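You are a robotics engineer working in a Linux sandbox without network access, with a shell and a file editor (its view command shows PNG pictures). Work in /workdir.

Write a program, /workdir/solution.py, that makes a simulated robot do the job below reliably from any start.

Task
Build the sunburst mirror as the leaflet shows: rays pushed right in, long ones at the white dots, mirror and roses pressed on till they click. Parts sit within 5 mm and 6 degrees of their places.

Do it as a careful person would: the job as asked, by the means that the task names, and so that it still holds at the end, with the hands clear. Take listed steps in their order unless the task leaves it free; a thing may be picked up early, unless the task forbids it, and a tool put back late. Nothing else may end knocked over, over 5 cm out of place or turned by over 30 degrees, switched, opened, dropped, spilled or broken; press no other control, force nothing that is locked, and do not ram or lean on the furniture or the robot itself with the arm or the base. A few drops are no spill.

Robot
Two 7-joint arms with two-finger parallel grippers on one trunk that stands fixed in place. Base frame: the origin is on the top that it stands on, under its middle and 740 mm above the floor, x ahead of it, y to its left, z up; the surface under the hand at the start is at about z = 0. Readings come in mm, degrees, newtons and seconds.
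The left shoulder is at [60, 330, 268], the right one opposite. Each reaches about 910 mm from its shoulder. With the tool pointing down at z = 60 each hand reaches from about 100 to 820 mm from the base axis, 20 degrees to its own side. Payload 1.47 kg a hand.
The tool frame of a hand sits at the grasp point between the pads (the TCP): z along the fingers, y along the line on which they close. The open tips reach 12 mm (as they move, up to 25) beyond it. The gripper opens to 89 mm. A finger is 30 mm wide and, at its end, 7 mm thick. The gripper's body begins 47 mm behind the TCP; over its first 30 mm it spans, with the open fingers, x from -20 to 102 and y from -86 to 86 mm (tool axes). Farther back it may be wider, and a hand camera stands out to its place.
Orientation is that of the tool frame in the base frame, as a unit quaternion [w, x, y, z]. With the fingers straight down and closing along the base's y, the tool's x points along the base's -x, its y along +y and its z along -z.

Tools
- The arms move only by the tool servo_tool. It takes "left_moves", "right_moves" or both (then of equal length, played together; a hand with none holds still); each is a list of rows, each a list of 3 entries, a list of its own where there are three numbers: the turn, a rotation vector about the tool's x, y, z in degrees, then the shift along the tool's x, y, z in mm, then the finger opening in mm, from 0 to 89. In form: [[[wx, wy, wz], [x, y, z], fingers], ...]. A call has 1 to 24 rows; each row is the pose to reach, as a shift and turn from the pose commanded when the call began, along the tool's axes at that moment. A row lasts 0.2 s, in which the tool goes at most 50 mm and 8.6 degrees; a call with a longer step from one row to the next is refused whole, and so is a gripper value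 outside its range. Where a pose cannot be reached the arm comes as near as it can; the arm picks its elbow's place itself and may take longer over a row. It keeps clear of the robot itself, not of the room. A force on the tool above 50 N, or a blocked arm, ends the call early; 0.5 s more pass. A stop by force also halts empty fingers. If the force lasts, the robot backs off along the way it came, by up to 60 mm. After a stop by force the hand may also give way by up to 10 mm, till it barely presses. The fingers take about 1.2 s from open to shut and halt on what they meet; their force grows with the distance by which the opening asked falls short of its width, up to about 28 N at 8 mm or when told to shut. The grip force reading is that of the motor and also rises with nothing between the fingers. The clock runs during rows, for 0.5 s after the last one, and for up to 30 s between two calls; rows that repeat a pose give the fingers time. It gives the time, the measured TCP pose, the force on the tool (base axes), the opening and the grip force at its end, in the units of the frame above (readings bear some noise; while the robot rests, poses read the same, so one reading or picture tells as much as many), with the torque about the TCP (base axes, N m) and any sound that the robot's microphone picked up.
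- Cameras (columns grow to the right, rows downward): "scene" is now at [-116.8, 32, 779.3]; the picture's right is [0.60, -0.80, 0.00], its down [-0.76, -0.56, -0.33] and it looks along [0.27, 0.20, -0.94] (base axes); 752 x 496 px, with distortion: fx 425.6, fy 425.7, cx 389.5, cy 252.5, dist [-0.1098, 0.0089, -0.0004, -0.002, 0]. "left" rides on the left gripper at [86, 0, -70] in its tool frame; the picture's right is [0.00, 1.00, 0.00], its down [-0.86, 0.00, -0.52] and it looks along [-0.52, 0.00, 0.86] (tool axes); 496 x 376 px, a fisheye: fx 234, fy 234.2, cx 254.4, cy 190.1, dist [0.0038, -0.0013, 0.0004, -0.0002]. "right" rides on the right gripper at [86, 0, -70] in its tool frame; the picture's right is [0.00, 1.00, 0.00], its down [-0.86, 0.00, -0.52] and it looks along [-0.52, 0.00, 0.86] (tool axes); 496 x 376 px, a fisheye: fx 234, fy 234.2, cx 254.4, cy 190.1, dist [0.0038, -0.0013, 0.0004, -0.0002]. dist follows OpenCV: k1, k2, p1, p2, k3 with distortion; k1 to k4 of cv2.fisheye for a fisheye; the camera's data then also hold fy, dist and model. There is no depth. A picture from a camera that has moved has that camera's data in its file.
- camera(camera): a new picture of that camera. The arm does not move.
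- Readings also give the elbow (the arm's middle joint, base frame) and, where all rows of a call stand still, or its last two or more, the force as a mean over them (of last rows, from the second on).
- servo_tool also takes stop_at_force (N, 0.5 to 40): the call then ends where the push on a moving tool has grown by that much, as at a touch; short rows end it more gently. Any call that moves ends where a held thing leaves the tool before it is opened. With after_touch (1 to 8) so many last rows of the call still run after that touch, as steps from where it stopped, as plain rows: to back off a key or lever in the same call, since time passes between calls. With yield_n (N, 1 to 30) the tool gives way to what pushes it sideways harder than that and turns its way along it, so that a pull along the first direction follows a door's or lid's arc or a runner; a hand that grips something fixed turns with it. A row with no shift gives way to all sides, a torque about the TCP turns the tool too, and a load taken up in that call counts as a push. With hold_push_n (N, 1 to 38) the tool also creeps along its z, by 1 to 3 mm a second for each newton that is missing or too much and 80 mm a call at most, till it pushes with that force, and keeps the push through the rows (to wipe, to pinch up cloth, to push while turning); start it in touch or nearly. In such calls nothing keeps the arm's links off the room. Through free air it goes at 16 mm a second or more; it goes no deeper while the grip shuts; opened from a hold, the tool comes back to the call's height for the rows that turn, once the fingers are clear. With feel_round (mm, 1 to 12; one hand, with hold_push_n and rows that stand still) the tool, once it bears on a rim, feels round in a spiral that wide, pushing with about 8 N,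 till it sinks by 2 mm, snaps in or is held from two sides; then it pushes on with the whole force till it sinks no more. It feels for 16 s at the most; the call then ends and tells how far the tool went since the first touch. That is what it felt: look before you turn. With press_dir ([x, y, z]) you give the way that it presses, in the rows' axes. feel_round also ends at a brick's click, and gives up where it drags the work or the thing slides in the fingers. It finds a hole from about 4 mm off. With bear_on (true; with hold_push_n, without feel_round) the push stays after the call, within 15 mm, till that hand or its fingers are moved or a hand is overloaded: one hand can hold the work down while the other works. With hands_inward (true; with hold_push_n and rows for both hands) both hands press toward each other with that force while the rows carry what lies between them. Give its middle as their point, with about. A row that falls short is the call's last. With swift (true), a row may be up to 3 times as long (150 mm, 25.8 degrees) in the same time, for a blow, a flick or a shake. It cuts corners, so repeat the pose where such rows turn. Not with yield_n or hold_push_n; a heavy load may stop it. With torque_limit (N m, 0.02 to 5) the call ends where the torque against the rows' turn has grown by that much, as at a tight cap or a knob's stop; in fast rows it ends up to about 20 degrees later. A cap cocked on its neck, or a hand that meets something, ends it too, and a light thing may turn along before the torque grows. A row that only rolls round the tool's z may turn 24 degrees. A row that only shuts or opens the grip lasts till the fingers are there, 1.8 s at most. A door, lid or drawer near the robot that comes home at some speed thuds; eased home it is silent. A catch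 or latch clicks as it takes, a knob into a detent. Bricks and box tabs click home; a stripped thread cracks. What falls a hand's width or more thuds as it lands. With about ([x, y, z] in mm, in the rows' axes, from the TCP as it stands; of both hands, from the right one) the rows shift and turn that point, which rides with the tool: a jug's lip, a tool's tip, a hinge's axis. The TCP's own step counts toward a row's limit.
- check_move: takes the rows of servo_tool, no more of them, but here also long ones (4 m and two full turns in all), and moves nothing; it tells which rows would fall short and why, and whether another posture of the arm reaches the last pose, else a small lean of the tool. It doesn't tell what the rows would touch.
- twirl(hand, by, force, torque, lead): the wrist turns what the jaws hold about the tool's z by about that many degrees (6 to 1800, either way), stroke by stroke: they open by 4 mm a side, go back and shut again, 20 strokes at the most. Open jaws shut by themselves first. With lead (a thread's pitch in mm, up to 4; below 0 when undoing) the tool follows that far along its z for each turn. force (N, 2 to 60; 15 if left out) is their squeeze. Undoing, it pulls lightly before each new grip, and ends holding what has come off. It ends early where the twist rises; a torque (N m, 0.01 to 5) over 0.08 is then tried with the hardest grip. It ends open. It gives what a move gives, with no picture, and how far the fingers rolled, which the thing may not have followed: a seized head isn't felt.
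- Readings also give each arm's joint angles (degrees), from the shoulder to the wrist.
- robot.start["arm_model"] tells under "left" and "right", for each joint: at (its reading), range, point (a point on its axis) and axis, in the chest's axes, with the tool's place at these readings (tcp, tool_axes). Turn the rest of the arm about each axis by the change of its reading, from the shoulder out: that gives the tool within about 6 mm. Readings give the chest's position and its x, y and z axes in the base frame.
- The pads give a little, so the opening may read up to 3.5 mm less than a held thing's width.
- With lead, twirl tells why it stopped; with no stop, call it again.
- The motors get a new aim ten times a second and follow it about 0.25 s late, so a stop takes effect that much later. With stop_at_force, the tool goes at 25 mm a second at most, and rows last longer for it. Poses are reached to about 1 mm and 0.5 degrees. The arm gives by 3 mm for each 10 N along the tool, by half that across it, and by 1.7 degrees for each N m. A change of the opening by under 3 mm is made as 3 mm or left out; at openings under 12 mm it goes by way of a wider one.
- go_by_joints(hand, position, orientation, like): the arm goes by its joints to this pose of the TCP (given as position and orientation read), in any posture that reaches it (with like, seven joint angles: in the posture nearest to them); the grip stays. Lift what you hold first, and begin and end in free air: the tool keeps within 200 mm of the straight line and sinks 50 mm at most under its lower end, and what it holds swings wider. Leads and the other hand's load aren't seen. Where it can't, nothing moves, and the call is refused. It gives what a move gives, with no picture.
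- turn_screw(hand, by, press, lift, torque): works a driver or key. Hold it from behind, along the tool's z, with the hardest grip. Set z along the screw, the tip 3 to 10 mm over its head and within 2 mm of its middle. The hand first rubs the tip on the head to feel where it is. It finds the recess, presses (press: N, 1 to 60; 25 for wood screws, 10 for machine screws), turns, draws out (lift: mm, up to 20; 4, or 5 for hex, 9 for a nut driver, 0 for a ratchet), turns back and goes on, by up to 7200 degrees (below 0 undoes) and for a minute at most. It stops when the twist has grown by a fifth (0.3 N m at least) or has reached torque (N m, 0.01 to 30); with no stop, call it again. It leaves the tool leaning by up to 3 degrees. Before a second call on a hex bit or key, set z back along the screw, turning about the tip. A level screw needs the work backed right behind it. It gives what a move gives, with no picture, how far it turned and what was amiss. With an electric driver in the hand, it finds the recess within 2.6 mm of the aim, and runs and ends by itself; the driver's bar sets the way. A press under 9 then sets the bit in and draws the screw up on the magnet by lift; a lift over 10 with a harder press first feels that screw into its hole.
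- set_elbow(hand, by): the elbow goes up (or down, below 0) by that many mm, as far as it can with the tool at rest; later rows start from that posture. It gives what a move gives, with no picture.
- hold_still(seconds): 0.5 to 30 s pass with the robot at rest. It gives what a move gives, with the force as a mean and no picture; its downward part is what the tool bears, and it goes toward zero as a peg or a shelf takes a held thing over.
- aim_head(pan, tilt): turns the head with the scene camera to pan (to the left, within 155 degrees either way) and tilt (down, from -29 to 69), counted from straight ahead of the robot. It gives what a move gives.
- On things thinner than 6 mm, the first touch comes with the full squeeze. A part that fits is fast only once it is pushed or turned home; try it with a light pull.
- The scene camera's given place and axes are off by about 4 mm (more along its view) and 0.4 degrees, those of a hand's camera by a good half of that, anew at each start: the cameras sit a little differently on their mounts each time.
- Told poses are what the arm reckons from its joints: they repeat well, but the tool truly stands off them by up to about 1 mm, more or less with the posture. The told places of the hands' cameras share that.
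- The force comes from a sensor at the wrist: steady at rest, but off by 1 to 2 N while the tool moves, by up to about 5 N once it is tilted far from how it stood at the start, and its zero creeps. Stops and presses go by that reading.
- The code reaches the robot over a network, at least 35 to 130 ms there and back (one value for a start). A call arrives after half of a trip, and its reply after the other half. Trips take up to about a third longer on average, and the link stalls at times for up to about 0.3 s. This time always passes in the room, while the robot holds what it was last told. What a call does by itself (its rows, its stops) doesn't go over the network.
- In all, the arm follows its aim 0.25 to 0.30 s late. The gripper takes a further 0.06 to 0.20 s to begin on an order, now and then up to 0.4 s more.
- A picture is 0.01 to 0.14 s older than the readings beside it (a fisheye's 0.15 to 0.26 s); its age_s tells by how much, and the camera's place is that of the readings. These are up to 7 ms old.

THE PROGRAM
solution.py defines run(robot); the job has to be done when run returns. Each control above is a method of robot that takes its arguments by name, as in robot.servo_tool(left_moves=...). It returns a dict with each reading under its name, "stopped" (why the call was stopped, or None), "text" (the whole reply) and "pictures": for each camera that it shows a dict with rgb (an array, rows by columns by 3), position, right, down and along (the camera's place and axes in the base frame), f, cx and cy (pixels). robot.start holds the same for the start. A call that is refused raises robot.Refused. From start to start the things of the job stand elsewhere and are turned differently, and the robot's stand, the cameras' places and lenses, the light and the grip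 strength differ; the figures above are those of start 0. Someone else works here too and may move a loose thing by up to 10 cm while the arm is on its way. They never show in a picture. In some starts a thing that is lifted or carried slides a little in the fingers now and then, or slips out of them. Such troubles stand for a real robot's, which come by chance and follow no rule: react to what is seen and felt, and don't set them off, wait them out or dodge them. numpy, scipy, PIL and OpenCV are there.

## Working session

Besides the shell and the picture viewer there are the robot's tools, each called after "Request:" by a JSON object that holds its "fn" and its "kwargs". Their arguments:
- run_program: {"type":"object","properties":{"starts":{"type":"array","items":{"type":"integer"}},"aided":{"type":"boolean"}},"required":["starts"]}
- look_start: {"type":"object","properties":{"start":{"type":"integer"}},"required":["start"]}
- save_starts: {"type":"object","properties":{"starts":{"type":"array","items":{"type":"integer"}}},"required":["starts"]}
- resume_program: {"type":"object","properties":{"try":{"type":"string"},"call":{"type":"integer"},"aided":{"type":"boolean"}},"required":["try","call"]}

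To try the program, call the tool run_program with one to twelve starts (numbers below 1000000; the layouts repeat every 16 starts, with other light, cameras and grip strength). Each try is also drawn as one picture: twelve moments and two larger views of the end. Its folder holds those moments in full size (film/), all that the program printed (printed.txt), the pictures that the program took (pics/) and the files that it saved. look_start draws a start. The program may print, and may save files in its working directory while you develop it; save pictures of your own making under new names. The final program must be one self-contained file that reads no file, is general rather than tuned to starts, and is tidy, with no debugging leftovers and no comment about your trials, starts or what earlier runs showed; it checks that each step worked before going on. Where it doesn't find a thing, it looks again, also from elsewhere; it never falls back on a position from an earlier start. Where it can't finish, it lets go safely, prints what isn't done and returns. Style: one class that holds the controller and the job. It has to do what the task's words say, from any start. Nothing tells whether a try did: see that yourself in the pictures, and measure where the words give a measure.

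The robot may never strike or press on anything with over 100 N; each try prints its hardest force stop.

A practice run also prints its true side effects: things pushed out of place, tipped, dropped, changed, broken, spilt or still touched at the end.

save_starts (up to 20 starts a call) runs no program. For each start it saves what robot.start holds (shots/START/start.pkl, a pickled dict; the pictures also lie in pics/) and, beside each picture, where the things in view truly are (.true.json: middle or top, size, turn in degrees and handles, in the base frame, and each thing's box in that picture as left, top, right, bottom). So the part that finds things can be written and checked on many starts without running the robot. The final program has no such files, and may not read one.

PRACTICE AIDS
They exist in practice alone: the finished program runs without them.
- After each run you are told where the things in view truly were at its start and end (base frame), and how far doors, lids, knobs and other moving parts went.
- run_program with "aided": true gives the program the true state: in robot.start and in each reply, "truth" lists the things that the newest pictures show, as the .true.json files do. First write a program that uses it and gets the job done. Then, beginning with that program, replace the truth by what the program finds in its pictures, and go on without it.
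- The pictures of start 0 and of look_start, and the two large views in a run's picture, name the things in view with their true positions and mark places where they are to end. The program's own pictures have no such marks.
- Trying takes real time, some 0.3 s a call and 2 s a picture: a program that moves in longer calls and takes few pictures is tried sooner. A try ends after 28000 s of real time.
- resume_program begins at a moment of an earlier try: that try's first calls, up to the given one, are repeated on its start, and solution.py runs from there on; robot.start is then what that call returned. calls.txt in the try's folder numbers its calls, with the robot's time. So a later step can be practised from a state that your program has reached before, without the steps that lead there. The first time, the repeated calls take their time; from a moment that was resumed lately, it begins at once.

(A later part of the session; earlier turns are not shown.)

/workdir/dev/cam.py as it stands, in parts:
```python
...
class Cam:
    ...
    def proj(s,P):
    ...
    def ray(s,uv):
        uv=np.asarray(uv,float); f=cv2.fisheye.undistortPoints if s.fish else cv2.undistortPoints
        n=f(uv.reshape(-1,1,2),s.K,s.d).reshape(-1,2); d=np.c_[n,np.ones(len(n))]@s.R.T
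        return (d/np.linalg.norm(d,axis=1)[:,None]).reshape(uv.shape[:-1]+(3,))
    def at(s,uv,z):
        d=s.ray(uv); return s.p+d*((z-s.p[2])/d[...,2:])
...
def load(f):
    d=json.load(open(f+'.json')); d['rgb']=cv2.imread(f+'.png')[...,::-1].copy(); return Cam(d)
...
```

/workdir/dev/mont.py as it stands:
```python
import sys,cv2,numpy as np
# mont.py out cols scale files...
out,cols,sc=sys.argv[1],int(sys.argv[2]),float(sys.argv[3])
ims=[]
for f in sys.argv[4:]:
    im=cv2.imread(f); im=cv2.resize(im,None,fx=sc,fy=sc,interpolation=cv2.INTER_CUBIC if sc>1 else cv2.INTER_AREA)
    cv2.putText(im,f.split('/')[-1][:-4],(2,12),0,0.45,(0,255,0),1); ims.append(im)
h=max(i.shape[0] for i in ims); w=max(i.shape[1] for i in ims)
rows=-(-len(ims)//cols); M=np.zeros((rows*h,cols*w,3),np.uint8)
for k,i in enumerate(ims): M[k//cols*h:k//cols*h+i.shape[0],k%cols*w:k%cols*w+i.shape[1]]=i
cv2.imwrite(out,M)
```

Request:
{"fn": "run_program", "kwargs": {"starts": [8,9,10,11,12,13,14,15], "aided": true}}

```text
start 8: the program ran to its end; ended at 44 s after 32 calls; force stops 0; side effects: none; picture: runs/011_start8/film.png
truly, at the start (base frame, mm): sunburst hub middle [340.0, 194.0, 16.0], turned 175.0 degrees; long rosebud ray middle [361.0, -4.0, 18.0], turned -102.0 degrees; long rosebud ray middle [322.0, 4.0, 18.0], turned -102.0 degrees; long rosebud ray middle [283.0, 13.0, 18.0], turned -102.0 degrees; long rosebud ray middle [244.0, 21.0, 18.0], turned -102.0 degrees; long rosebud ray middle [205.0, 30.0, 18.0], turned -102.0 degrees; long rosebud ray middle [166.0, 38.0, 18.0], turned -102.0 degrees; short pearl ray middle [322.0, 614.0, 18.0], turned 87.0 degrees; short pearl ray middle [283.0, 616.0, 18.0], turned 87.0 degrees; short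 pearl ray middle [243.0, 618.0, 18.0], turned 87.0 degrees; short pearl ray middle [203.0, 620.0, 18.0], turned 87.0 degrees; short pearl ray middle [163.0, 622.0, 18.0], turned 87.0 degrees; short pearl ray middle [123.0, 624.0, 18.0], turned 87.0 degrees; round gilt mirror middle [161.0, 370.0, 6.0], turned 67.0 degrees; pink paper rose middle [94.0, 169.0, 15.0], turned -28.0 degrees; pink paper rose middle [92.0, 99.0, 15.0], turned 106.0 degrees
truly, at the end (base frame, mm): sunburst hub middle [340.0, 194.0, 16.0], turned 175.0 degrees; long rosebud ray middle [361.0, -4.0, 18.0], turned -102.0 degrees; long rosebud ray middle [322.0, 4.0, 18.0], turned -102.0 degrees; long rosebud ray middle [283.0, 13.0, 18.0], turned -102.0 degrees; long rosebud ray middle [244.0, 21.0, 18.0], turned -102.0 degrees; long rosebud ray middle [205.0, 30.0, 18.0], turned -102.0 degrees; long rosebud ray middle [166.0, 38.0, 18.0], turned -102.0 degrees; short pearl ray middle [322.0, 614.0, 18.0], turned 87.0 degrees; short pearl ray middle [283.0, 616.0, 18.0], turned 87.0 degrees; short pearl ray middle [243.0, 618.0, 18.0], turned 87.0 degrees; short pearl ray middle [203.0, 620.0, 18.0], turned 87.0 degrees; short pearl ray middle [163.0, 622.0, 18.0], turned 87.0 degrees; short pearl ray middle [123.0, 624.0, 18.0], turned 87.0 degrees; round gilt mirror middle [161.0, 370.0, 6.0], turned 67.0 degrees; pink paper rose middle [94.0, 169.0, 15.0], turned -28.0 degrees; pink paper rose middle [92.0, 99.0, 15.0], turned 106.0 degrees

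start 9: the program ran to its end; ended at 42 s after 32 calls; force stops 0; side effects: none; picture: runs/011_start9/film.png
truly, at the start (base frame, mm): sunburst hub middle [188.0, -155.0, 16.0], turned 21.0 degrees; long rosebud ray middle [-29.0, 163.0, 18.0], turned 99.0 degrees; long rosebud ray middle [10.0, 169.0, 18.0], turned 99.0 degrees; long rosebud ray middle [50.0, 175.0, 18.0], turned 99.0 degrees; long rosebud ray middle [89.0, 181.0, 18.0], turned 99.0 degrees; long rosebud ray middle [129.0, 188.0, 18.0], turned 99.0 degrees; long rosebud ray middle [168.0, 194.0, 18.0], turned 99.0 degrees; short pearl ray middle [64.0, -475.0, 18.0], turned -87.0 degrees; short pearl ray middle [104.0, -473.0, 18.0], turned -87.0 degrees; short pearl ray middle [144.0, -472.0, 18.0], turned -87.0 degrees; short pearl ray middle [184.0, -470.0, 18.0], turned -87.0 degrees; short pearl ray middle [224.0, -468.0, 18.0], turned -87.0 degrees; short pearl ray middle [264.0, -466.0, 18.0], turned -87.0 degrees; round gilt mirror middle [285.0, -344.0, 6.0], turned 142.0 degrees; pink paper rose middle [344.0, -36.0, 15.0], turned -65.0 degrees; pink paper rose middle [238.0, 145.0, 15.0], turned 179.0 degrees
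truly, at the end (base frame, mm): sunburst hub middle [188.0, -155.0, 16.0], turned 21.0 degrees; long rosebud ray middle [-29.0, 163.0, 18.0], turned 99.0 degrees; long rosebud ray middle [10.0, 169.0, 18.0], turned 99.0 degrees; long rosebud ray middle [50.0, 175.0, 18.0], turned 99.0 degrees; long rosebud ray middle [89.0, 181.0, 18.0], turned 99.0 degrees; long rosebud ray middle [129.0, 188.0, 18.0], turned 99.0 degrees; long rosebud ray middle [168.0, 194.0, 18.0], turned 99.0 degrees; short pearl ray middle [64.0, -475.0, 18.0], turned -87.0 degrees; short pearl ray middle [104.0, -473.0, 18.0], turned -87.0 degrees; short pearl ray middle [144.0, -472.0, 18.0], turned -87.0 degrees; short pearl ray middle [184.0, -470.0, 18.0], turned -87.0 degrees; short pearl ray middle [224.0, -468.0, 18.0], turned -87.0 degrees; short pearl ray middle [264.0, -466.0, 18.0], turned -87.0 degrees; round gilt mirror middle [285.0, -344.0, 6.0], turned 142.0 degrees; pink paper rose middle [344.0, -36.0, 15.0], turned -65.0 degrees; pink paper rose middle [238.0, 145.0, 15.0], turned 179.0 degrees

start 10: the program ran to its end; ended at 44 s after 32 calls; force stops 0; side effects: none; picture: runs/011_start10/film.png
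truly, at the start (base frame, mm): sunburst hub middle [74.0, -149.0, 16.0], turned -158.0 degrees; long rosebud ray middle [75.0, 103.0, 18.0], turned 96.0 degrees; long rosebud ray middle [115.0, 107.0, 18.0], turned 96.0 degrees; long rosebud ray middle [154.0, 112.0, 18.0], turned 96.0 degrees; long rosebud ray middle [194.0, 116.0, 18.0], turned 96.0 degrees; long rosebud ray middle [234.0, 121.0, 18.0], turned 96.0 degrees; long rosebud ray middle [274.0, 125.0, 18.0], turned 96.0 degrees; short pearl ray middle [9.0, -553.0, 18.0], turned -108.0 degrees; short pearl ray middle [47.0, -565.0, 18.0], turned -108.0 degrees; short pearl ray middle [85.0, -577.0, 18.0], turned -108.0 degrees; short pearl ray middle [123.0, -589.0, 18.0], turned -108.0 degrees; short pearl ray middle [161.0, -602.0, 18.0], turned -108.0 degrees; short pearl ray middle [200.0, -614.0, 18.0], turned -108.0 degrees; round gilt mirror middle [355.0, -389.0, 6.0], turned 78.0 degrees; pink paper rose middle [221.0, -138.0, 15.0], turned 120.0 degrees; pink paper rose middle [282.0, -17.0, 15.0], turned -81.0 degrees
truly, at the end (base frame, mm): sunburst hub middle [74.0, -149.0, 16.0], turned -158.0 degrees; long rosebud ray middle [75.0, 103.0, 18.0], turned 96.0 degrees; long rosebud ray middle [115.0, 107.0, 18.0], turned 96.0 degrees; long rosebud ray middle [154.0, 112.0, 18.0], turned 96.0 degrees; long rosebud ray middle [194.0, 116.0, 18.0], turned 96.0 degrees; long rosebud ray middle [234.0, 121.0, 18.0], turned 96.0 degrees; long rosebud ray middle [274.0, 125.0, 18.0], turned 96.0 degrees; short pearl ray middle [9.0, -553.0, 18.0], turned -108.0 degrees; short pearl ray middle [47.0, -565.0, 18.0], turned -108.0 degrees; short pearl ray middle [85.0, -577.0, 18.0], turned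 -108.0 degrees; short pearl ray middle [123.0, -589.0, 18.0], turned -108.0 degrees; short pearl ray middle [161.0, -602.0, 18.0], turned -108.0 degrees; short pearl ray middle [200.0, -614.0, 18.0], turned -108.0 degrees; round gilt mirror middle [355.0, -389.0, 6.0], turned 78.0 degrees; pink paper rose middle [221.0, -138.0, 15.0], turned 120.0 degrees; pink paper rose middle [282.0, -17.0, 15.0], turned -81.0 degrees

start 11: the program ran to its end; ended at 44 s after 32 calls; force stops 0; side effects: none; picture: runs/011_start11/film.png
truly, at the start (base frame, mm): sunburst hub middle [242.0, -332.0, 16.0], turned -101.0 degrees; long rosebud ray middle [297.0, -567.0, 18.0], turned -54.0 degrees; long rosebud ray middle [265.0, -590.0, 18.0], turned -54.0 degrees; long rosebud ray middle [232.0, -614.0, 18.0], turned -54.0 degrees; long rosebud ray middle [200.0, -638.0, 18.0], turned -54.0 degrees; long rosebud ray middle [168.0, -661.0, 18.0], turned -54.0 degrees; long rosebud ray middle [136.0, -685.0, 18.0], turned -54.0 degrees; short pearl ray middle [247.0, -97.0, 18.0], turned 94.0 degrees; short pearl ray middle [207.0, -100.0, 18.0], turned 94.0 degrees; short pearl ray middle [168.0, -102.0, 18.0], turned 94.0 degrees; short pearl ray middle [128.0, -105.0, 18.0], turned 94.0 degrees; short pearl ray middle [88.0, -108.0, 18.0], turned 94.0 degrees; short pearl ray middle [48.0, -111.0, 18.0], turned 94.0 degrees; round gilt mirror middle [-29.0, -187.0, 6.0], turned 75.0 degrees; pink paper rose middle [81.0, -449.0, 15.0], turned 114.0 degrees; pink paper rose middle [45.0, -572.0, 15.0], turned 2.0 degrees
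truly, at the end (base frame, mm): sunburst hub middle [242.0, -332.0, 16.0], turned -101.0 degrees; long rosebud ray middle [297.0, -567.0, 18.0], turned -54.0 degrees; long rosebud ray middle [265.0, -590.0, 18.0], turned -54.0 degrees; long rosebud ray middle [232.0, -614.0, 18.0], turned -54.0 degrees; long rosebud ray middle [200.0, -638.0, 18.0], turned -54.0 degrees; long rosebud ray middle [168.0, -661.0, 18.0], turned -54.0 degrees; long rosebud ray middle [136.0, -685.0, 18.0], turned -54.0 degrees; short pearl ray middle [247.0, -97.0, 18.0], turned 94.0 degrees; short pearl ray middle [207.0, -100.0, 18.0], turned 94.0 degrees; short pearl ray middle [168.0, -102.0, 18.0], turned 94.0 degrees; short pearl ray middle [128.0, -105.0, 18.0], turned 94.0 degrees; short pearl ray middle [88.0, -108.0, 18.0], turned 94.0 degrees; short pearl ray middle [48.0, -111.0, 18.0], turned 94.0 degrees; round gilt mirror middle [-29.0, -187.0, 6.0], turned 75.0 degrees; pink paper rose middle [81.0, -449.0, 15.0], turned 114.0 degrees; pink paper rose middle [45.0, -572.0, 15.0], turned 2.0 degrees

start 12: the program ran to its end; ended at 39 s after 32 calls; force stops 0; side effects: none; picture: runs/011_start12/film.png
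truly, at the start (base frame, mm): sunburst hub middle [159.0, -71.0, 16.0], turned -108.0 degrees; long rosebud ray middle [53.0, 160.0, 18.0], turned 99.0 degrees; long rosebud ray middle [93.0, 165.0, 18.0], turned 99.0 degrees; long rosebud ray middle [132.0, 171.0, 18.0], turned 99.0 degrees; long rosebud ray middle [172.0, 177.0, 18.0], turned 99.0 degrees; long rosebud ray middle [211.0, 183.0, 18.0], turned 99.0 degrees; long rosebud ray middle [251.0, 189.0, 18.0], turned 99.0 degrees; short pearl ray middle [96.0, -530.0, 18.0], turned -94.0 degrees; short pearl ray middle [136.0, -532.0, 18.0], turned -94.0 degrees; short pearl ray middle [176.0, -535.0, 18.0], turned -94.0 degrees; short pearl ray middle [216.0, -538.0, 18.0], turned -94.0 degrees; short pearl ray middle [256.0, -540.0, 18.0], turned -94.0 degrees; short pearl ray middle [296.0, -543.0, 18.0], turned -94.0 degrees; round gilt mirror middle [230.0, -375.0, 6.0], turned 101.0 degrees; pink paper rose middle [280.0, -6.0, 15.0], turned -23.0 degrees; pink paper rose middle [363.0, 87.0, 15.0], turned -148.0 degrees
truly, at the end (base frame, mm): sunburst hub middle [159.0, -71.0, 16.0], turned -108.0 degrees; long rosebud ray middle [53.0, 160.0, 18.0], turned 99.0 degrees; long rosebud ray middle [93.0, 165.0, 18.0], turned 99.0 degrees; long rosebud ray middle [132.0, 171.0, 18.0], turned 99.0 degrees; long rosebud ray middle [172.0, 177.0, 18.0], turned 99.0 degrees; long rosebud ray middle [211.0, 183.0, 18.0], turned 99.0 degrees; long rosebud ray middle [251.0, 189.0, 18.0], turned 99.0 degrees; short pearl ray middle [96.0, -530.0, 18.0], turned -94.0 degrees; short pearl ray middle [136.0, -532.0, 18.0], turned -94.0 degrees; short pearl ray middle [176.0, -535.0, 18.0], turned -94.0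 degrees; short pearl ray middle [216.0, -538.0, 18.0], turned -94.0 degrees; short pearl ray middle [256.0, -540.0, 18.0], turned -94.0 degrees; short pearl ray middle [296.0, -543.0, 18.0], turned -94.0 degrees; round gilt mirror middle [230.0, -375.0, 6.0], turned 101.0 degrees; pink paper rose middle [280.0, -6.0, 15.0], turned -23.0 degrees; pink paper rose middle [363.0, 87.0, 15.0], turned -148.0 degrees

start 13: the program ran to its end; ended at 45 s after 32 calls; force stops 0; side effects: none; picture: runs/011_start13/film.png
truly, at the start (base frame, mm): sunburst hub middle [295.0, 155.0, 16.0], turned 66.0 degrees; long rosebud ray middle [341.0, -93.0, 18.0], turned -88.0 degrees; long rosebud ray middle [301.0, -95.0, 18.0], turned -88.0 degrees; long rosebud ray middle [261.0, -96.0, 18.0], turned -88.0 degrees; long rosebud ray middle [221.0, -98.0, 18.0], turned -88.0 degrees; long rosebud ray middle [181.0, -99.0, 18.0], turned -88.0 degrees; long rosebud ray middle [141.0, -100.0, 18.0], turned -88.0 degrees; short pearl ray middle [325.0, 669.0, 18.0], turned 115.0 degrees; short pearl ray middle [289.0, 653.0, 18.0], turned 115.0 degrees; short pearl ray middle [253.0, 636.0, 18.0], turned 115.0 degrees; short pearl ray middle [216.0, 619.0, 18.0], turned 115.0 degrees; short pearl ray middle [180.0, 602.0, 18.0], turned 115.0 degrees; short pearl ray middle [144.0, 586.0, 18.0], turned 115.0 degrees; round gilt mirror middle [79.0, 470.0, 6.0], turned -155.0 degrees; pink paper rose middle [78.0, 166.0, 15.0], turned -12.0 degrees; pink paper rose middle [6.0, 205.0, 15.0], turned 88.0 degrees
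truly, at the end (base frame, mm): sunburst hub middle [295.0, 155.0, 16.0], turned 66.0 degrees; long rosebud ray middle [341.0, -93.0, 18.0], turned -88.0 degrees; long rosebud ray middle [301.0, -95.0, 18.0], turned -88.0 degrees; long rosebud ray middle [261.0, -96.0, 18.0], turned -88.0 degrees; long rosebud ray middle [221.0, -98.0, 18.0], turned -88.0 degrees; long rosebud ray middle [181.0, -99.0, 18.0], turned -88.0 degrees; long rosebud ray middle [141.0, -100.0, 18.0], turned -88.0 degrees; short pearl ray middle [325.0, 669.0, 18.0], turned 115.0 degrees; short pearl ray middle [289.0, 653.0, 18.0], turned 115.0 degrees; short pearl ray middle [253.0, 636.0, 18.0], turned 115.0 degrees; short pearl ray middle [216.0, 619.0, 18.0], turned 115.0 degrees; short pearl ray middle [180.0, 602.0, 18.0], turned 115.0 degrees; short pearl ray middle [144.0, 586.0, 18.0], turned 115.0 degrees; round gilt mirror middle [79.0, 470.0, 6.0], turned -155.0 degrees; pink paper rose middle [78.0, 166.0, 15.0], turned -12.0 degrees; pink paper rose middle [6.0, 205.0, 15.0], turned 88.0 degrees

start 14: the program ran to its end; ended at 42 s after 32 calls; force stops 0; side effects: none; picture: runs/011_start14/film.png
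truly, at the start (base frame, mm): sunburst hub middle [275.0, 287.0, 16.0], turned 20.0 degrees; long rosebud ray middle [365.0, -26.0, 18.0], turned -101.0 degrees; long rosebud ray middle [326.0, -18.0, 18.0], turned -101.0 degrees; long rosebud ray middle [287.0, -11.0, 18.0], turned -101.0 degrees; long rosebud ray middle [248.0, -3.0, 18.0], turned -101.0 degrees; long rosebud ray middle [208.0, 5.0, 18.0], turned -101.0 degrees; long rosebud ray middle [169.0, 13.0, 18.0], turned -101.0 degrees; short pearl ray middle [345.0, 536.0, 18.0], turned 101.0 degrees; short pearl ray middle [306.0, 529.0, 18.0], turned 101.0 degrees; short pearl ray middle [267.0, 521.0, 18.0], turned 101.0 degrees; short pearl ray middle [228.0, 513.0, 18.0], turned 101.0 degrees; short pearl ray middle [188.0, 506.0, 18.0], turned 101.0 degrees; short pearl ray middle [149.0, 498.0, 18.0], turned 101.0 degrees; round gilt mirror middle [67.0, 429.0, 6.0], turned -28.0 degrees; pink paper rose middle [13.0, 198.0, 15.0], turned 53.0 degrees; pink paper rose middle [6.0, 110.0, 15.0], turned 104.0 degrees
truly, at the end (base frame, mm): sunburst hub middle [275.0, 287.0, 16.0], turned 20.0 degrees; long rosebud ray middle [365.0, -26.0, 18.0], turned -101.0 degrees; long rosebud ray middle [326.0, -18.0, 18.0], turned -101.0 degrees; long rosebud ray middle [287.0, -11.0, 18.0], turned -101.0 degrees; long rosebud ray middle [248.0, -3.0, 18.0], turned -101.0 degrees; long rosebud ray middle [208.0, 5.0, 18.0], turned -101.0 degrees; long rosebud ray middle [169.0, 13.0, 18.0], turned -101.0 degrees; short pearl ray middle [345.0, 536.0, 18.0], turned 101.0 degrees; short pearl ray middle [306.0, 529.0, 18.0], turned 101.0 degrees; short pearl ray middle [267.0, 521.0, 18.0], turned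 101.0 degrees; short pearl ray middle [228.0, 513.0, 18.0], turned 101.0 degrees; short pearl ray middle [188.0, 506.0, 18.0], turned 101.0 degrees; short pearl ray middle [149.0, 498.0, 18.0], turned 101.0 degrees; round gilt mirror middle [67.0, 429.0, 6.0], turned -28.0 degrees; pink paper rose middle [13.0, 198.0, 15.0], turned 53.0 degrees; pink paper rose middle [6.0, 110.0, 15.0], turned 104.0 degrees

start 15: the program ran to its end; ended at 42 s after 32 calls; force stops 0; side effects: none; picture: runs/011_start15/film.png
truly, at the start (base frame, mm): sunburst hub middle [76.0, -140.0, 16.0], turned 93.0 degrees; long rosebud ray middle [89.0, 69.0, 18.0], turned 96.0 degrees; long rosebud ray middle [129.0, 73.0, 18.0], turned 96.0 degrees; long rosebud ray middle [169.0, 78.0, 18.0], turned 96.0 degrees; long rosebud ray middle [208.0, 82.0, 18.0], turned 96.0 degrees; long rosebud ray middle [248.0, 86.0, 18.0], turned 96.0 degrees; long rosebud ray middle [288.0, 91.0, 18.0], turned 96.0 degrees; short pearl ray middle [-15.0, -605.0, 18.0], turned -91.0 degrees; short pearl ray middle [25.0, -606.0, 18.0], turned -91.0 degrees; short pearl ray middle [65.0, -606.0, 18.0], turned -91.0 degrees; short pearl ray middle [105.0, -607.0, 18.0], turned -91.0 degrees; short pearl ray middle [145.0, -608.0, 18.0], turned -91.0 degrees; short pearl ray middle [185.0, -609.0, 18.0], turned -91.0 degrees; round gilt mirror middle [256.0, -513.0, 6.0], turned 67.0 degrees; pink paper rose middle [212.0, -225.0, 15.0], turned 46.0 degrees; pink paper rose middle [337.0, -96.0, 15.0], turned -71.0 degrees
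truly, at the end (base frame, mm): sunburst hub middle [76.0, -140.0, 16.0], turned 93.0 degrees; long rosebud ray middle [89.0, 69.0, 18.0], turned 96.0 degrees; long rosebud ray middle [129.0, 73.0, 18.0], turned 96.0 degrees; long rosebud ray middle [169.0, 78.0, 18.0], turned 96.0 degrees; long rosebud ray middle [208.0, 82.0, 18.0], turned 96.0 degrees; long rosebud ray middle [248.0, 86.0, 18.0], turned 96.0 degrees; long rosebud ray middle [288.0, 91.0, 18.0], turned 96.0 degrees; short pearl ray middle [-15.0, -605.0, 18.0], turned -91.0 degrees; short pearl ray middle [25.0, -606.0, 18.0], turned -91.0 degrees; short pearl ray middle [65.0, -606.0, 18.0], turned -91.0 degrees; short pearl ray middle [105.0, -607.0, 18.0], turned -91.0 degrees; short pearl ray middle [145.0, -608.0, 18.0], turned -91.0 degrees; short pearl ray middle [185.0, -609.0, 18.0], turned -91.0 degrees; round gilt mirror middle [256.0, -513.0, 6.0], turned 67.0 degrees; pink paper rose middle [212.0, -225.0, 15.0], turned 46.0 degrees; pink paper rose middle [337.0, -96.0, 15.0], turned -71.0 degrees
```

```bash
cd /workdir && cat > dev/data.py <<'E'
import pickle,glob,json,numpy as np
def survey(s):
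    return pickle.load(open(glob.glob(f'/workdir/runs/01[01]_start{s}/survey.pkl')[0],'rb'))
def truth(s):
    th={}
    for d in survey(s):
        for t in d['truth'] or []: th[(t['name'],tuple(t['centre']))]=t
    for f in glob.glob(f'/workdir/shots/{s}/pics/*.true.json'):
        for t in json.load(open(f))['things']: th[(t['name'],tuple(t['centre']))]=t
    return list(th.values())
if __name__=='__main__':
    T={s:truth(s) for s in range(16)};pickle.dump(T,open('/workdir/dev/truth.pkl','wb'))
    for s in range(16):
        print(s,' | '.join(f"{t['name'][-14:]} {[int(x) for x in t['centre']]} {[int(x) for x in t['size']] if 'rose' not in t['name'] else ''} {int(t['yaw']) if 'rose' not in t['name'] else ''}" for t in T[s] if not any(k in t['name'] for k in('ray','hub','mirror')) or 'rack' in t['name']))
E
python dev/data.py; python dev/mont.py pics/m1.png 4 0.9 runs/010_start0/pics/0[1-3]*_{left,right}.png runs/010_start4/pics/0[1-3]*_{left,right}.png
```

```text
0 ink paper rose [174, 307, 15]   | ink paper rose [252, 427, 15]   | ink paper rose [287, -87, 15]  
1 ink paper rose [-17, -418, 15]   | ink paper rose [19, -527, 15]   | ink paper rose [-131, -55, 15]   | long ray rack [198, -596, 9] [96, 240, 18] 100 | e of envelopes [-190, 660, 7] [224, 114, 14] 96
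2 ink paper rose [279, -169, 15]   | ink paper rose [265, -33, 15]   | ink paper rose [303, -315, 15]   | short ray rack [103, -520, 9] [68, 240, 18] -119
3 ink paper rose [237, 53, 15]   | ink paper rose [282, 129, 15]   | ink paper rose [326, -334, 15]   | short ray rack [49, -540, 9] [68, 240, 18] -85
4 ink paper rose [-18, 171, 15]   | ink paper rose [36, 83, 15]  
5 ink paper rose [243, 40, 15]   | ink paper rose [357, 130, 15]   | ink paper rose [289, -437, 15]  
6 ink paper rose [-37, 205, 15]   | ink paper rose [28, 100, 15]  
7 ink paper rose [-19, -416, 15]   | ink paper rose [55, -576, 15]   | ink paper rose [97, 97, 15]  
8 ink paper rose [94, 169, 15]   | ink paper rose [92, 99, 15]  
9 ink paper rose [344, -36, 15]   | ink paper rose [238, 145, 15]   | ink paper rose [280, -553, 15]  
10 ink paper rose [221, -138, 15]   | ink paper rose [282, -17, 15]   | ink paper rose [181, -381, 15]   | short ray rack [104, -583, 9] [68, 240, 18] -108
11 ink paper rose [81, -449, 15]   | ink paper rose [45, -572, 15]   | long ray rack [215, -624, 9] [96, 240, 18] 126 | e of envelopes [-190, 660, 7] [224, 114, 14] 96 | ink paper rose [107, 63, 15]  
12 ink paper rose [280, -6, 15]   | ink paper rose [363, 87, 15]   | ink paper rose [400, -464, 15]   |  lattice stick [88, 864, 17] [226, 7, 7] 0
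13 ink paper rose [6, 205, 15]   | ink paper rose [50, 640, 15]   | ink paper rose [78, 166, 15]  
14 ink paper rose [13, 198, 15]   | ink paper rose [6, 110, 15]  
15 ink paper rose [212, -225, 15]   | ink paper rose [337, -96, 15]   | ink paper rose [298, -596, 15]   | short ray rack [85, -607, 9] [68, 240, 18] -91 |  lattice stick [88, 764, 17] [226, 7, 7] 0
```

View /workdir/pics/m1.png

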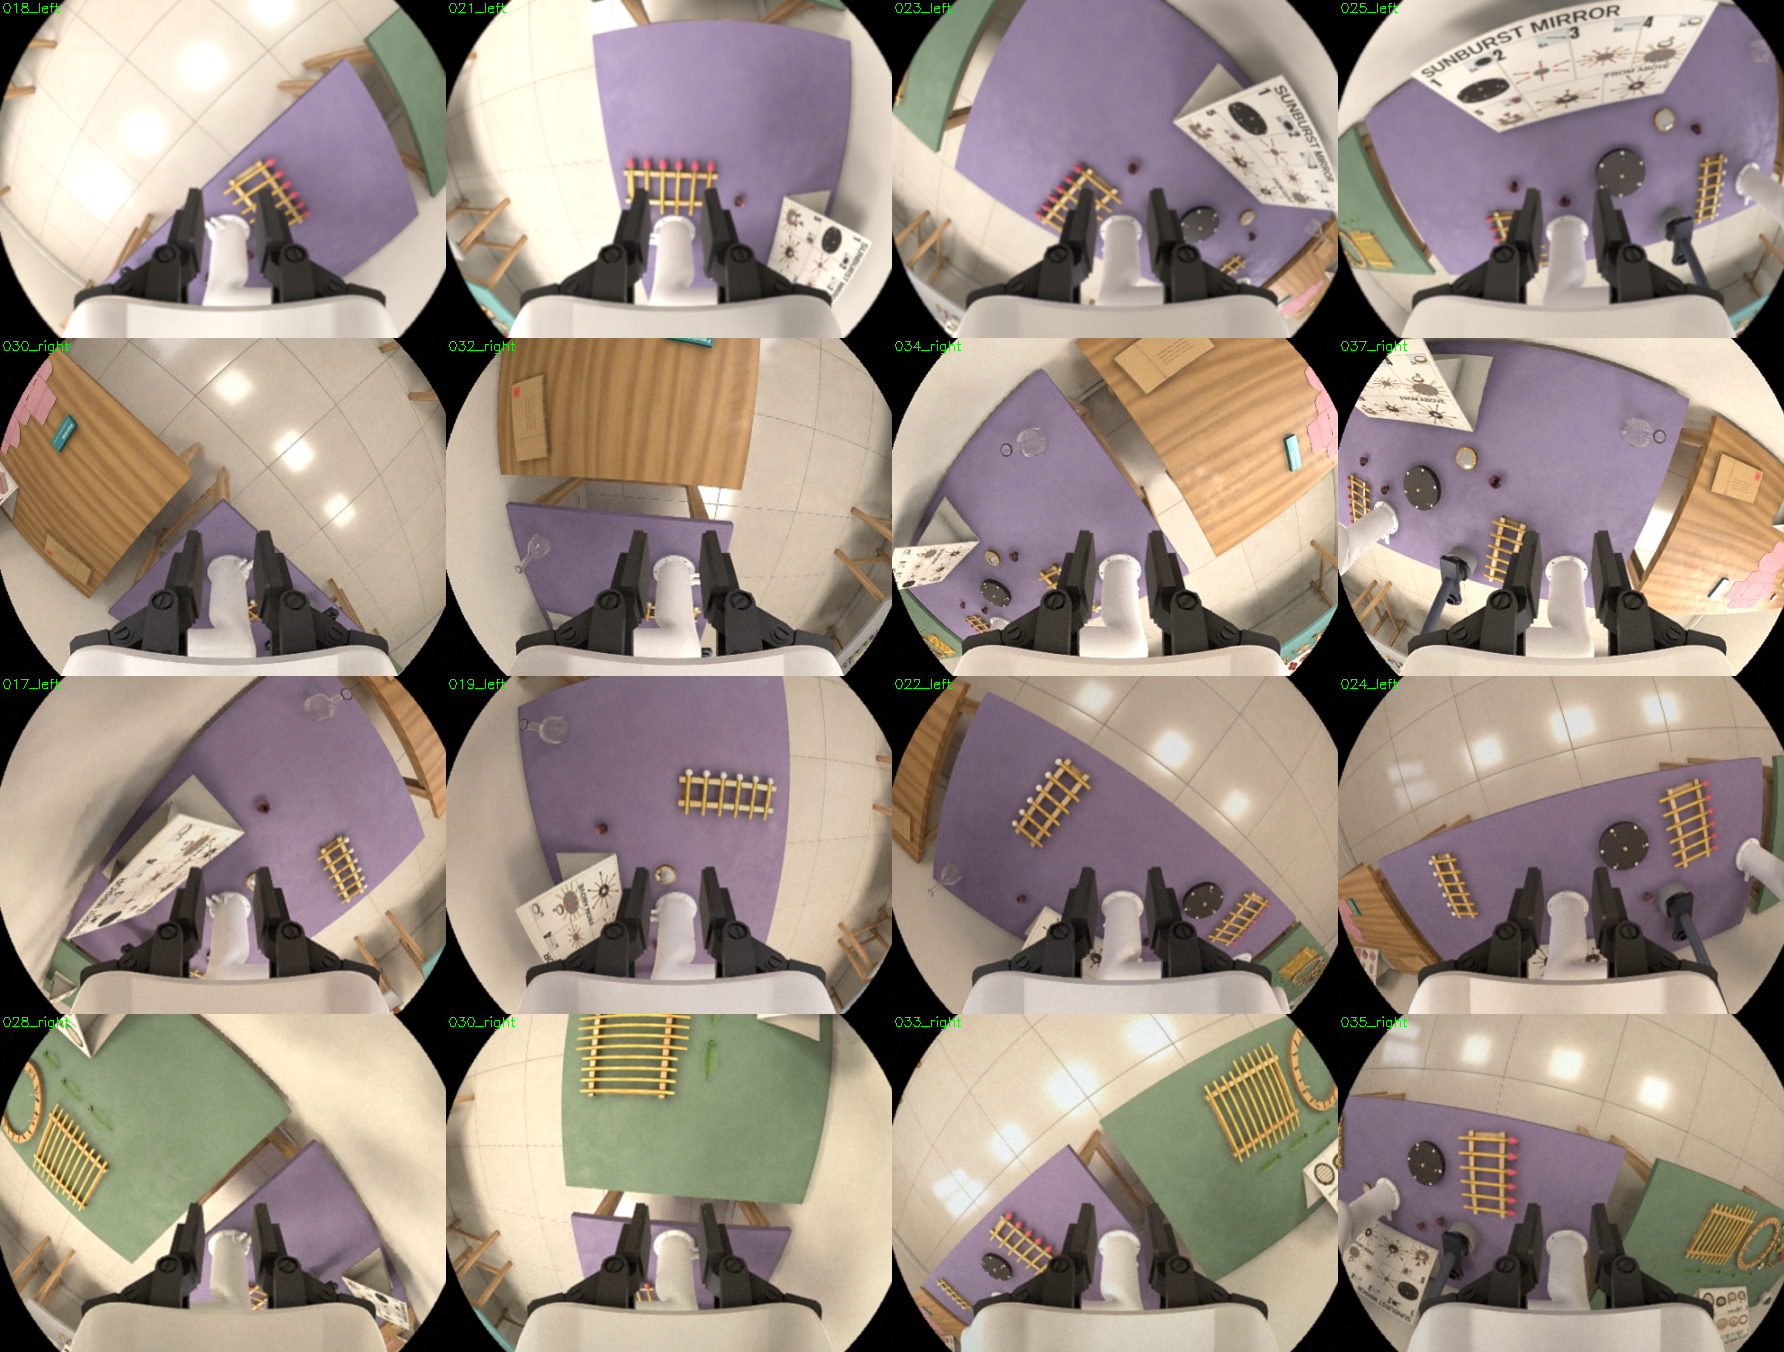

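```bash
cd /workdir && cat > /tmp/t.py <<'E'
import sys;sys.path.insert(0,'dev')
from data import *
import cv2
for s in range(16):
    o={}
    for d in survey(s):
        im=cv2.GaussianBlur(d['rgb'].astype(np.float32),(0,0),1.5)+4
        a=np.log(im[...,0]/im[...,1]);b=np.log(im[...,2]/im[...,1])
        m=(b+a>.2)&(b>.05)&(a<.45)&(a>0)&(im[...,1]>45)
        if m.sum()<500: o.setdefault(d['name'],[]).append([np.nan]*6);continue
        o.setdefault(d['name'],[]).append([np.median(a[m]),np.median(b[m]),np.median(im[...,1][m]),np.subtract(*np.percentile(a[m],[95,5])),np.subtract(*np.percentile(b[m],[95,5])),np.median(np.abs(d['rgb'][...,1]+4-im[...,1])[m])])
    print(s,' | '.join(f"{k[0]} a{np.nanmin(np.array(v)[:,0]):.2f}-{np.nanmax(np.array(v)[:,0]):.2f} b{np.nanmin(np.array(v)[:,1]):.2f}-{np.nanmax(np.array(v)[:,1]):.2f} G{np.nanmin(np.array(v)[:,2]):.0f}-{np.nanmax(np.array(v)[:,2]):.0f} w{np.nanmedian(np.array(v)[:,3]):.2f},{np.nanmedian(np.array(v)[:,4]):.2f} n{np.nanmedian(np.array(v)[:,5]):.1f}" for k,v in o.items()))
E
python /tmp/t.py;  python dev/mont.py pics/m1.png 3 0.8 runs/010_start4/pics/0{0[1-9],1}*_scene.png runs/011_start12/pics/0{0[1-9],1}*_scene.png
```

```text
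0 s a0.15-0.16 b0.17-0.17 G101-148 w0.03,0.06 n1.4 | l a0.12-0.13 b0.18-0.19 G124-137 w0.03,0.06 n0.5 | r a0.13-0.14 b0.15-0.17 G102-139 w0.03,0.07 n1.6
1 s a0.15-0.16 b0.17-0.17 G111-139 w0.03,0.06 n0.7 | l a0.13-0.13 b0.19-0.21 G120-130 w0.03,0.10 n2.0 | r a0.15-0.15 b0.16-0.18 G131-171 w0.03,0.07 n1.0
2 s a0.11-0.13 b0.19-0.20 G85-130 w0.03,0.05 n1.1 | l a0.13-0.13 b0.17-0.19 G94-106 w0.03,0.06 n0.8 | r a0.19-0.20 b0.13-0.16 G109-130 w0.03,0.07 n1.2
3 s a0.18-0.19 b0.13-0.13 G101-147 w0.03,0.05 n1.3 | l a0.15-0.16 b0.16-0.17 G109-121 w0.03,0.07 n0.6 | r a0.16-0.16 b0.14-0.16 G108-120 w0.02,0.06 n0.8
4 s a0.17-0.18 b0.13-0.14 G110-125 w0.03,0.05 n1.4 | l a0.17-0.18 b0.14-0.15 G102-120 w0.03,0.07 n1.3 | r a0.15-0.16 b0.12-0.14 G108-135 w0.04,0.06 n1.7
5 s a0.11-0.12 b0.19-0.19 G88-126 w0.03,0.05 n1.3 | l a0.11-0.12 b0.17-0.18 G104-115 w0.03,0.06 n0.6 | r a0.13-0.13 b0.16-0.18 G112-127 w0.03,0.06 n0.8
6 s a0.15-0.16 b0.10-0.10 G112-142 w0.03,0.04 n1.1 | l a0.12-0.13 b0.14-0.16 G113-154 w0.03,0.05 n0.9 | r a0.14-0.14 b0.11-0.14 G110-163 w0.03,0.05 n0.8
7 s a0.11-0.11 b0.24-0.24 G113-142 w0.03,0.07 n0.7 | l a0.11-0.12 b0.22-0.24 G105-149 w0.03,0.11 n1.5 | r a0.11-0.11 b0.20-0.22 G113-140 w0.03,0.07 n0.8
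8 s a0.16-0.17 b0.14-0.14 G113-144 w0.03,0.05 n1.0 | l a0.14-0.15 b0.16-0.17 G112-150 w0.02,0.07 n0.9 | r a0.13-0.14 b0.17-0.20 G113-144 w0.04,0.08 n1.4
9 s a0.15-0.16 b0.17-0.17 G88-134 w0.04,0.06 n0.9 | l a0.11-0.12 b0.18-0.18 G111-139 w0.03,0.07 n1.0 | r a0.18-0.21 b0.15-0.16 G110-164 w0.05,0.07 n1.1
10 s a0.12-0.16 b0.17-0.19 G92-126 w0.08,0.08 n0.7 | l a0.10-0.12 b0.18-0.19 G109-120 w0.06,0.09 n1.0 | r a0.19-0.21 b0.12-0.14 G124-130 w0.08,0.08 n0.7
11 s a0.11-0.12 b0.21-0.23 G86-110 w0.03,0.07 n1.1 | l a0.14-0.15 b0.18-0.20 G109-121 w0.03,0.10 n1.6 | r a0.09-0.10 b0.22-0.25 G100-137 w0.04,0.08 n1.0
12 s a0.18-0.19 b0.13-0.14 G86-114 w0.03,0.04 n1.0 | l a0.16-0.17 b0.12-0.13 G99-108 w0.03,0.05 n0.6 | r a0.16-0.16 b0.12-0.15 G106-117 w0.03,0.06 n1.1
13 s a0.13-0.14 b0.15-0.16 G108-137 w0.03,0.05 n1.0 | l a0.13-0.14 b0.13-0.16 G116-151 w0.03,0.05 n0.8 | r a0.17-0.18 b0.11-0.13 G126-143 w0.03,0.06 n0.7
14 s a0.15-0.16 b0.17-0.17 G98-128 w0.03,0.05 n1.4 | l a0.18-0.19 b0.15-0.16 G116-158 w0.02,0.07 n0.9 | r a0.17-0.18 b0.16-0.18 G112-138 w0.04,0.09 n1.9
15 s a0.10-0.13 b0.16-0.19 G92-146 w0.03,0.05 n0.7 | l a0.10-0.11 b0.15-0.16 G95-117 w0.03,0.06 n1.6 | r a0.13-0.16 b0.15-0.16 G102-111 w0.04,0.07 n0.5
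```

View /workdir/pics/m1.png

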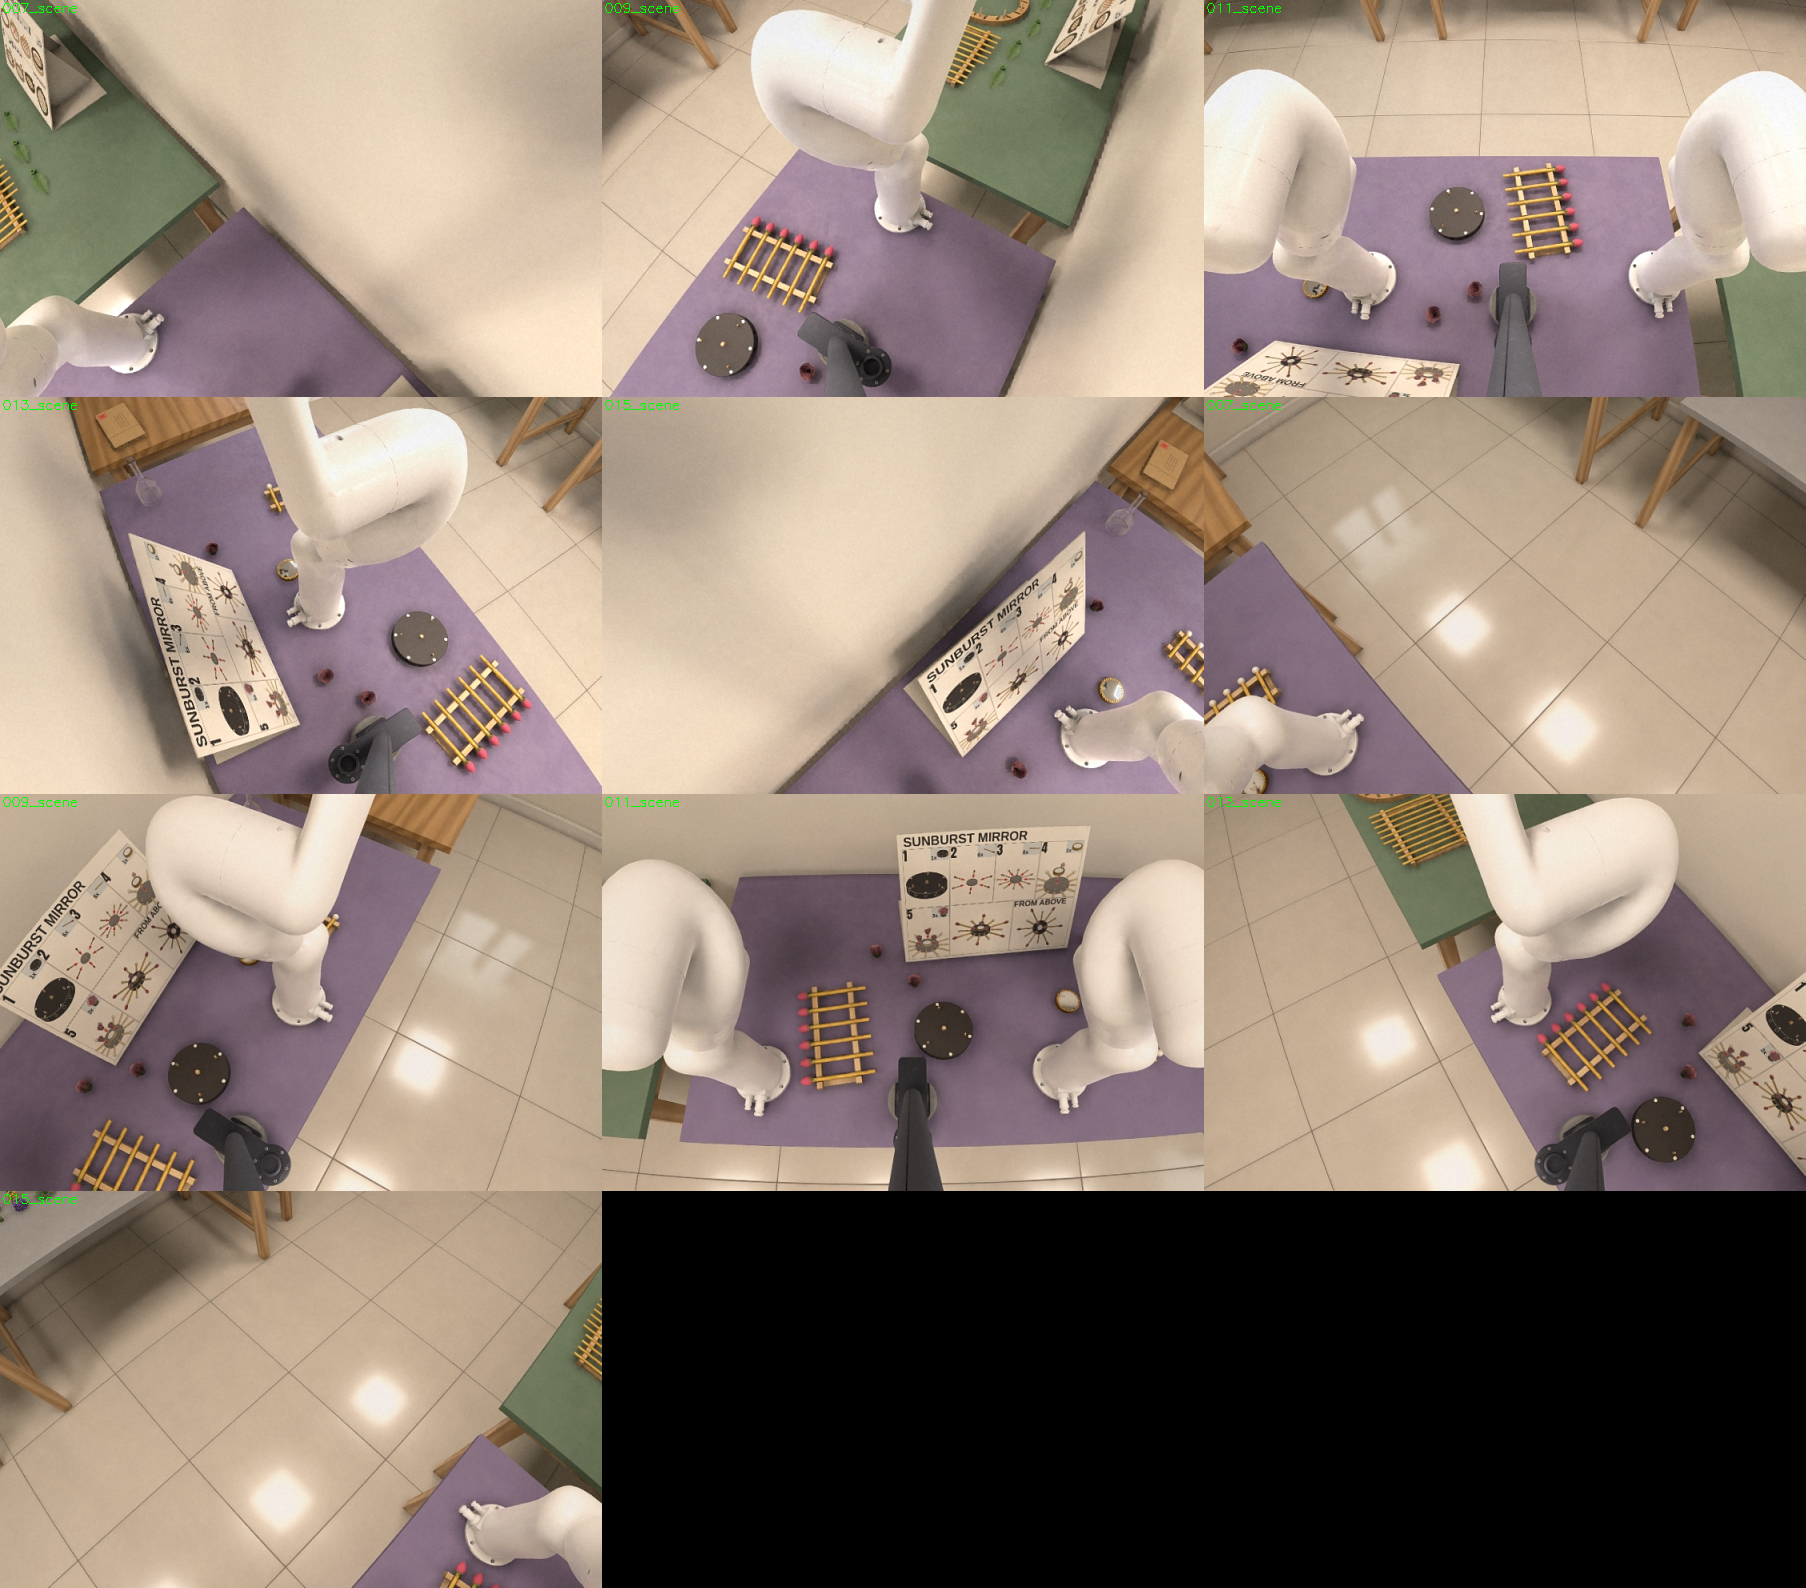

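```bash
mkdir -p /workdir/src && cd /workdir && cat > /tmp/t.py <<'E'
import sys;sys.path.insert(0,'dev')
from data import *
from cam import *
S=survey(4)
# leaflet corners seen in scene views 3 and 4 (montage coordinates / 0.8)
def px(x,y,c,r): return np.array([(x-602*c)/.8,(y-397*r)/.8])
c3,c4=Cam(S[3]),Cam(S[4])
fl=c4.at(px(963,757,1,1),0);fr=c4.at(px(1085,636,1,1),0);print(fl,fr,np.linalg.norm(fl-fr),c3.at(px(300,724,0,1),0),c3.at(px(216,570,0,1),0))
bl=c4.at(px(904,687,1,1),0);print(bl,np.linalg.norm(bl-fl))
u=(fr-fl)/np.linalg.norm(fr-fl);n=np.cross([0,0,1],u)
for c,uv,o in((c4,px(918,673,1,1),fl),(c4,px(1085,532,1,1),fr),(c3,px(129,534,0,1),fr),(c3,px(196,757,0,1),fl)):
    d=c.ray(uv);t=((o-c.p)@u)/(d@u);P=c.p+t*d;print(P,(P-o)@n)
out=[]
for s in range(16):
    xs=np.arange(760,-460,-4.);ys=np.arange(1200,-1200,-4.);X,Y=np.meshgrid(xs,ys,indexing='ij');P=np.stack([X,Y,X*0],-1)
    cnt=0;rough=[]
    for d in survey(s):
        c=Cam(d);im=np.log(cv2.GaussianBlur(d['rgb'].astype(np.float32),(0,0),1.)+6)
        pur=im[...,0]+im[...,2]-2*im[...,1];w=im[...,0]-im[...,2]
        m=(pur>.15)&(np.abs(w+.02)<.2)&(im[...,1]>3.6)
        uv=c.proj(P).astype(np.float32);cc=(P-c.p)@c.R;ok=cc[...,2]>.55*np.linalg.norm(cc,axis=-1)
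        cnt=cnt+(cv2.remap(m.astype(np.float32),uv[...,0],uv[...,1],cv2.INTER_LINEAR)>.5)*ok
        g=im[...,1];r=cv2.GaussianBlur(np.abs(g-cv2.GaussianBlur(g,(0,0),2.5)),(0,0),2)
        e=cv2.erode(cv2.morphologyEx(m.astype(np.uint8),cv2.MORPH_CLOSE,np.ones((5,5))),np.ones((9,9)))
        v=(cv2.remap(e,uv[...,0],uv[...,1],cv2.INTER_NEAREST)>0)&ok
        rough.append(np.where(v,cv2.remap(r,uv[...,0],uv[...,1],cv2.INTER_LINEAR),np.nan))
    import warnings;warnings.simplefilter('ignore')
    r=np.nan_to_num(np.nanmedian(rough,0))
    out.append(np.dstack([np.minimum(cnt*60,200),np.minimum(cnt*20,100),np.minimum(r*10000,255)]).astype(np.uint8))
cv2.imwrite('pics/m1.png',cv2.resize(np.vstack([np.hstack(out[i:i+4]) for i in range(0,16,4)]),None,fx=.8,fy=.8,interpolation=cv2.INTER_AREA))
E
python /tmp/t.py
```

```text
[-114.42038816  103.73409819    0.        ] [-78.42977356 517.92351344   0.        ] 415.7501606032844 [-126.56755998  108.06221316    0.        ] [-130.8472823   551.96426406    0.        ]
[-310.25125483  120.21592808    0.        ] 196.52322778341608
[-267.86337296  117.06738756  307.96698496] 154.02118747057793
[-233.39937042  531.38945639  267.10744954] 155.5535521030503
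[-242.83153126  532.20905547  272.88713811] 165.02125514113155
[-269.93368717  117.24728564  296.13912839] 156.09930301908454
```

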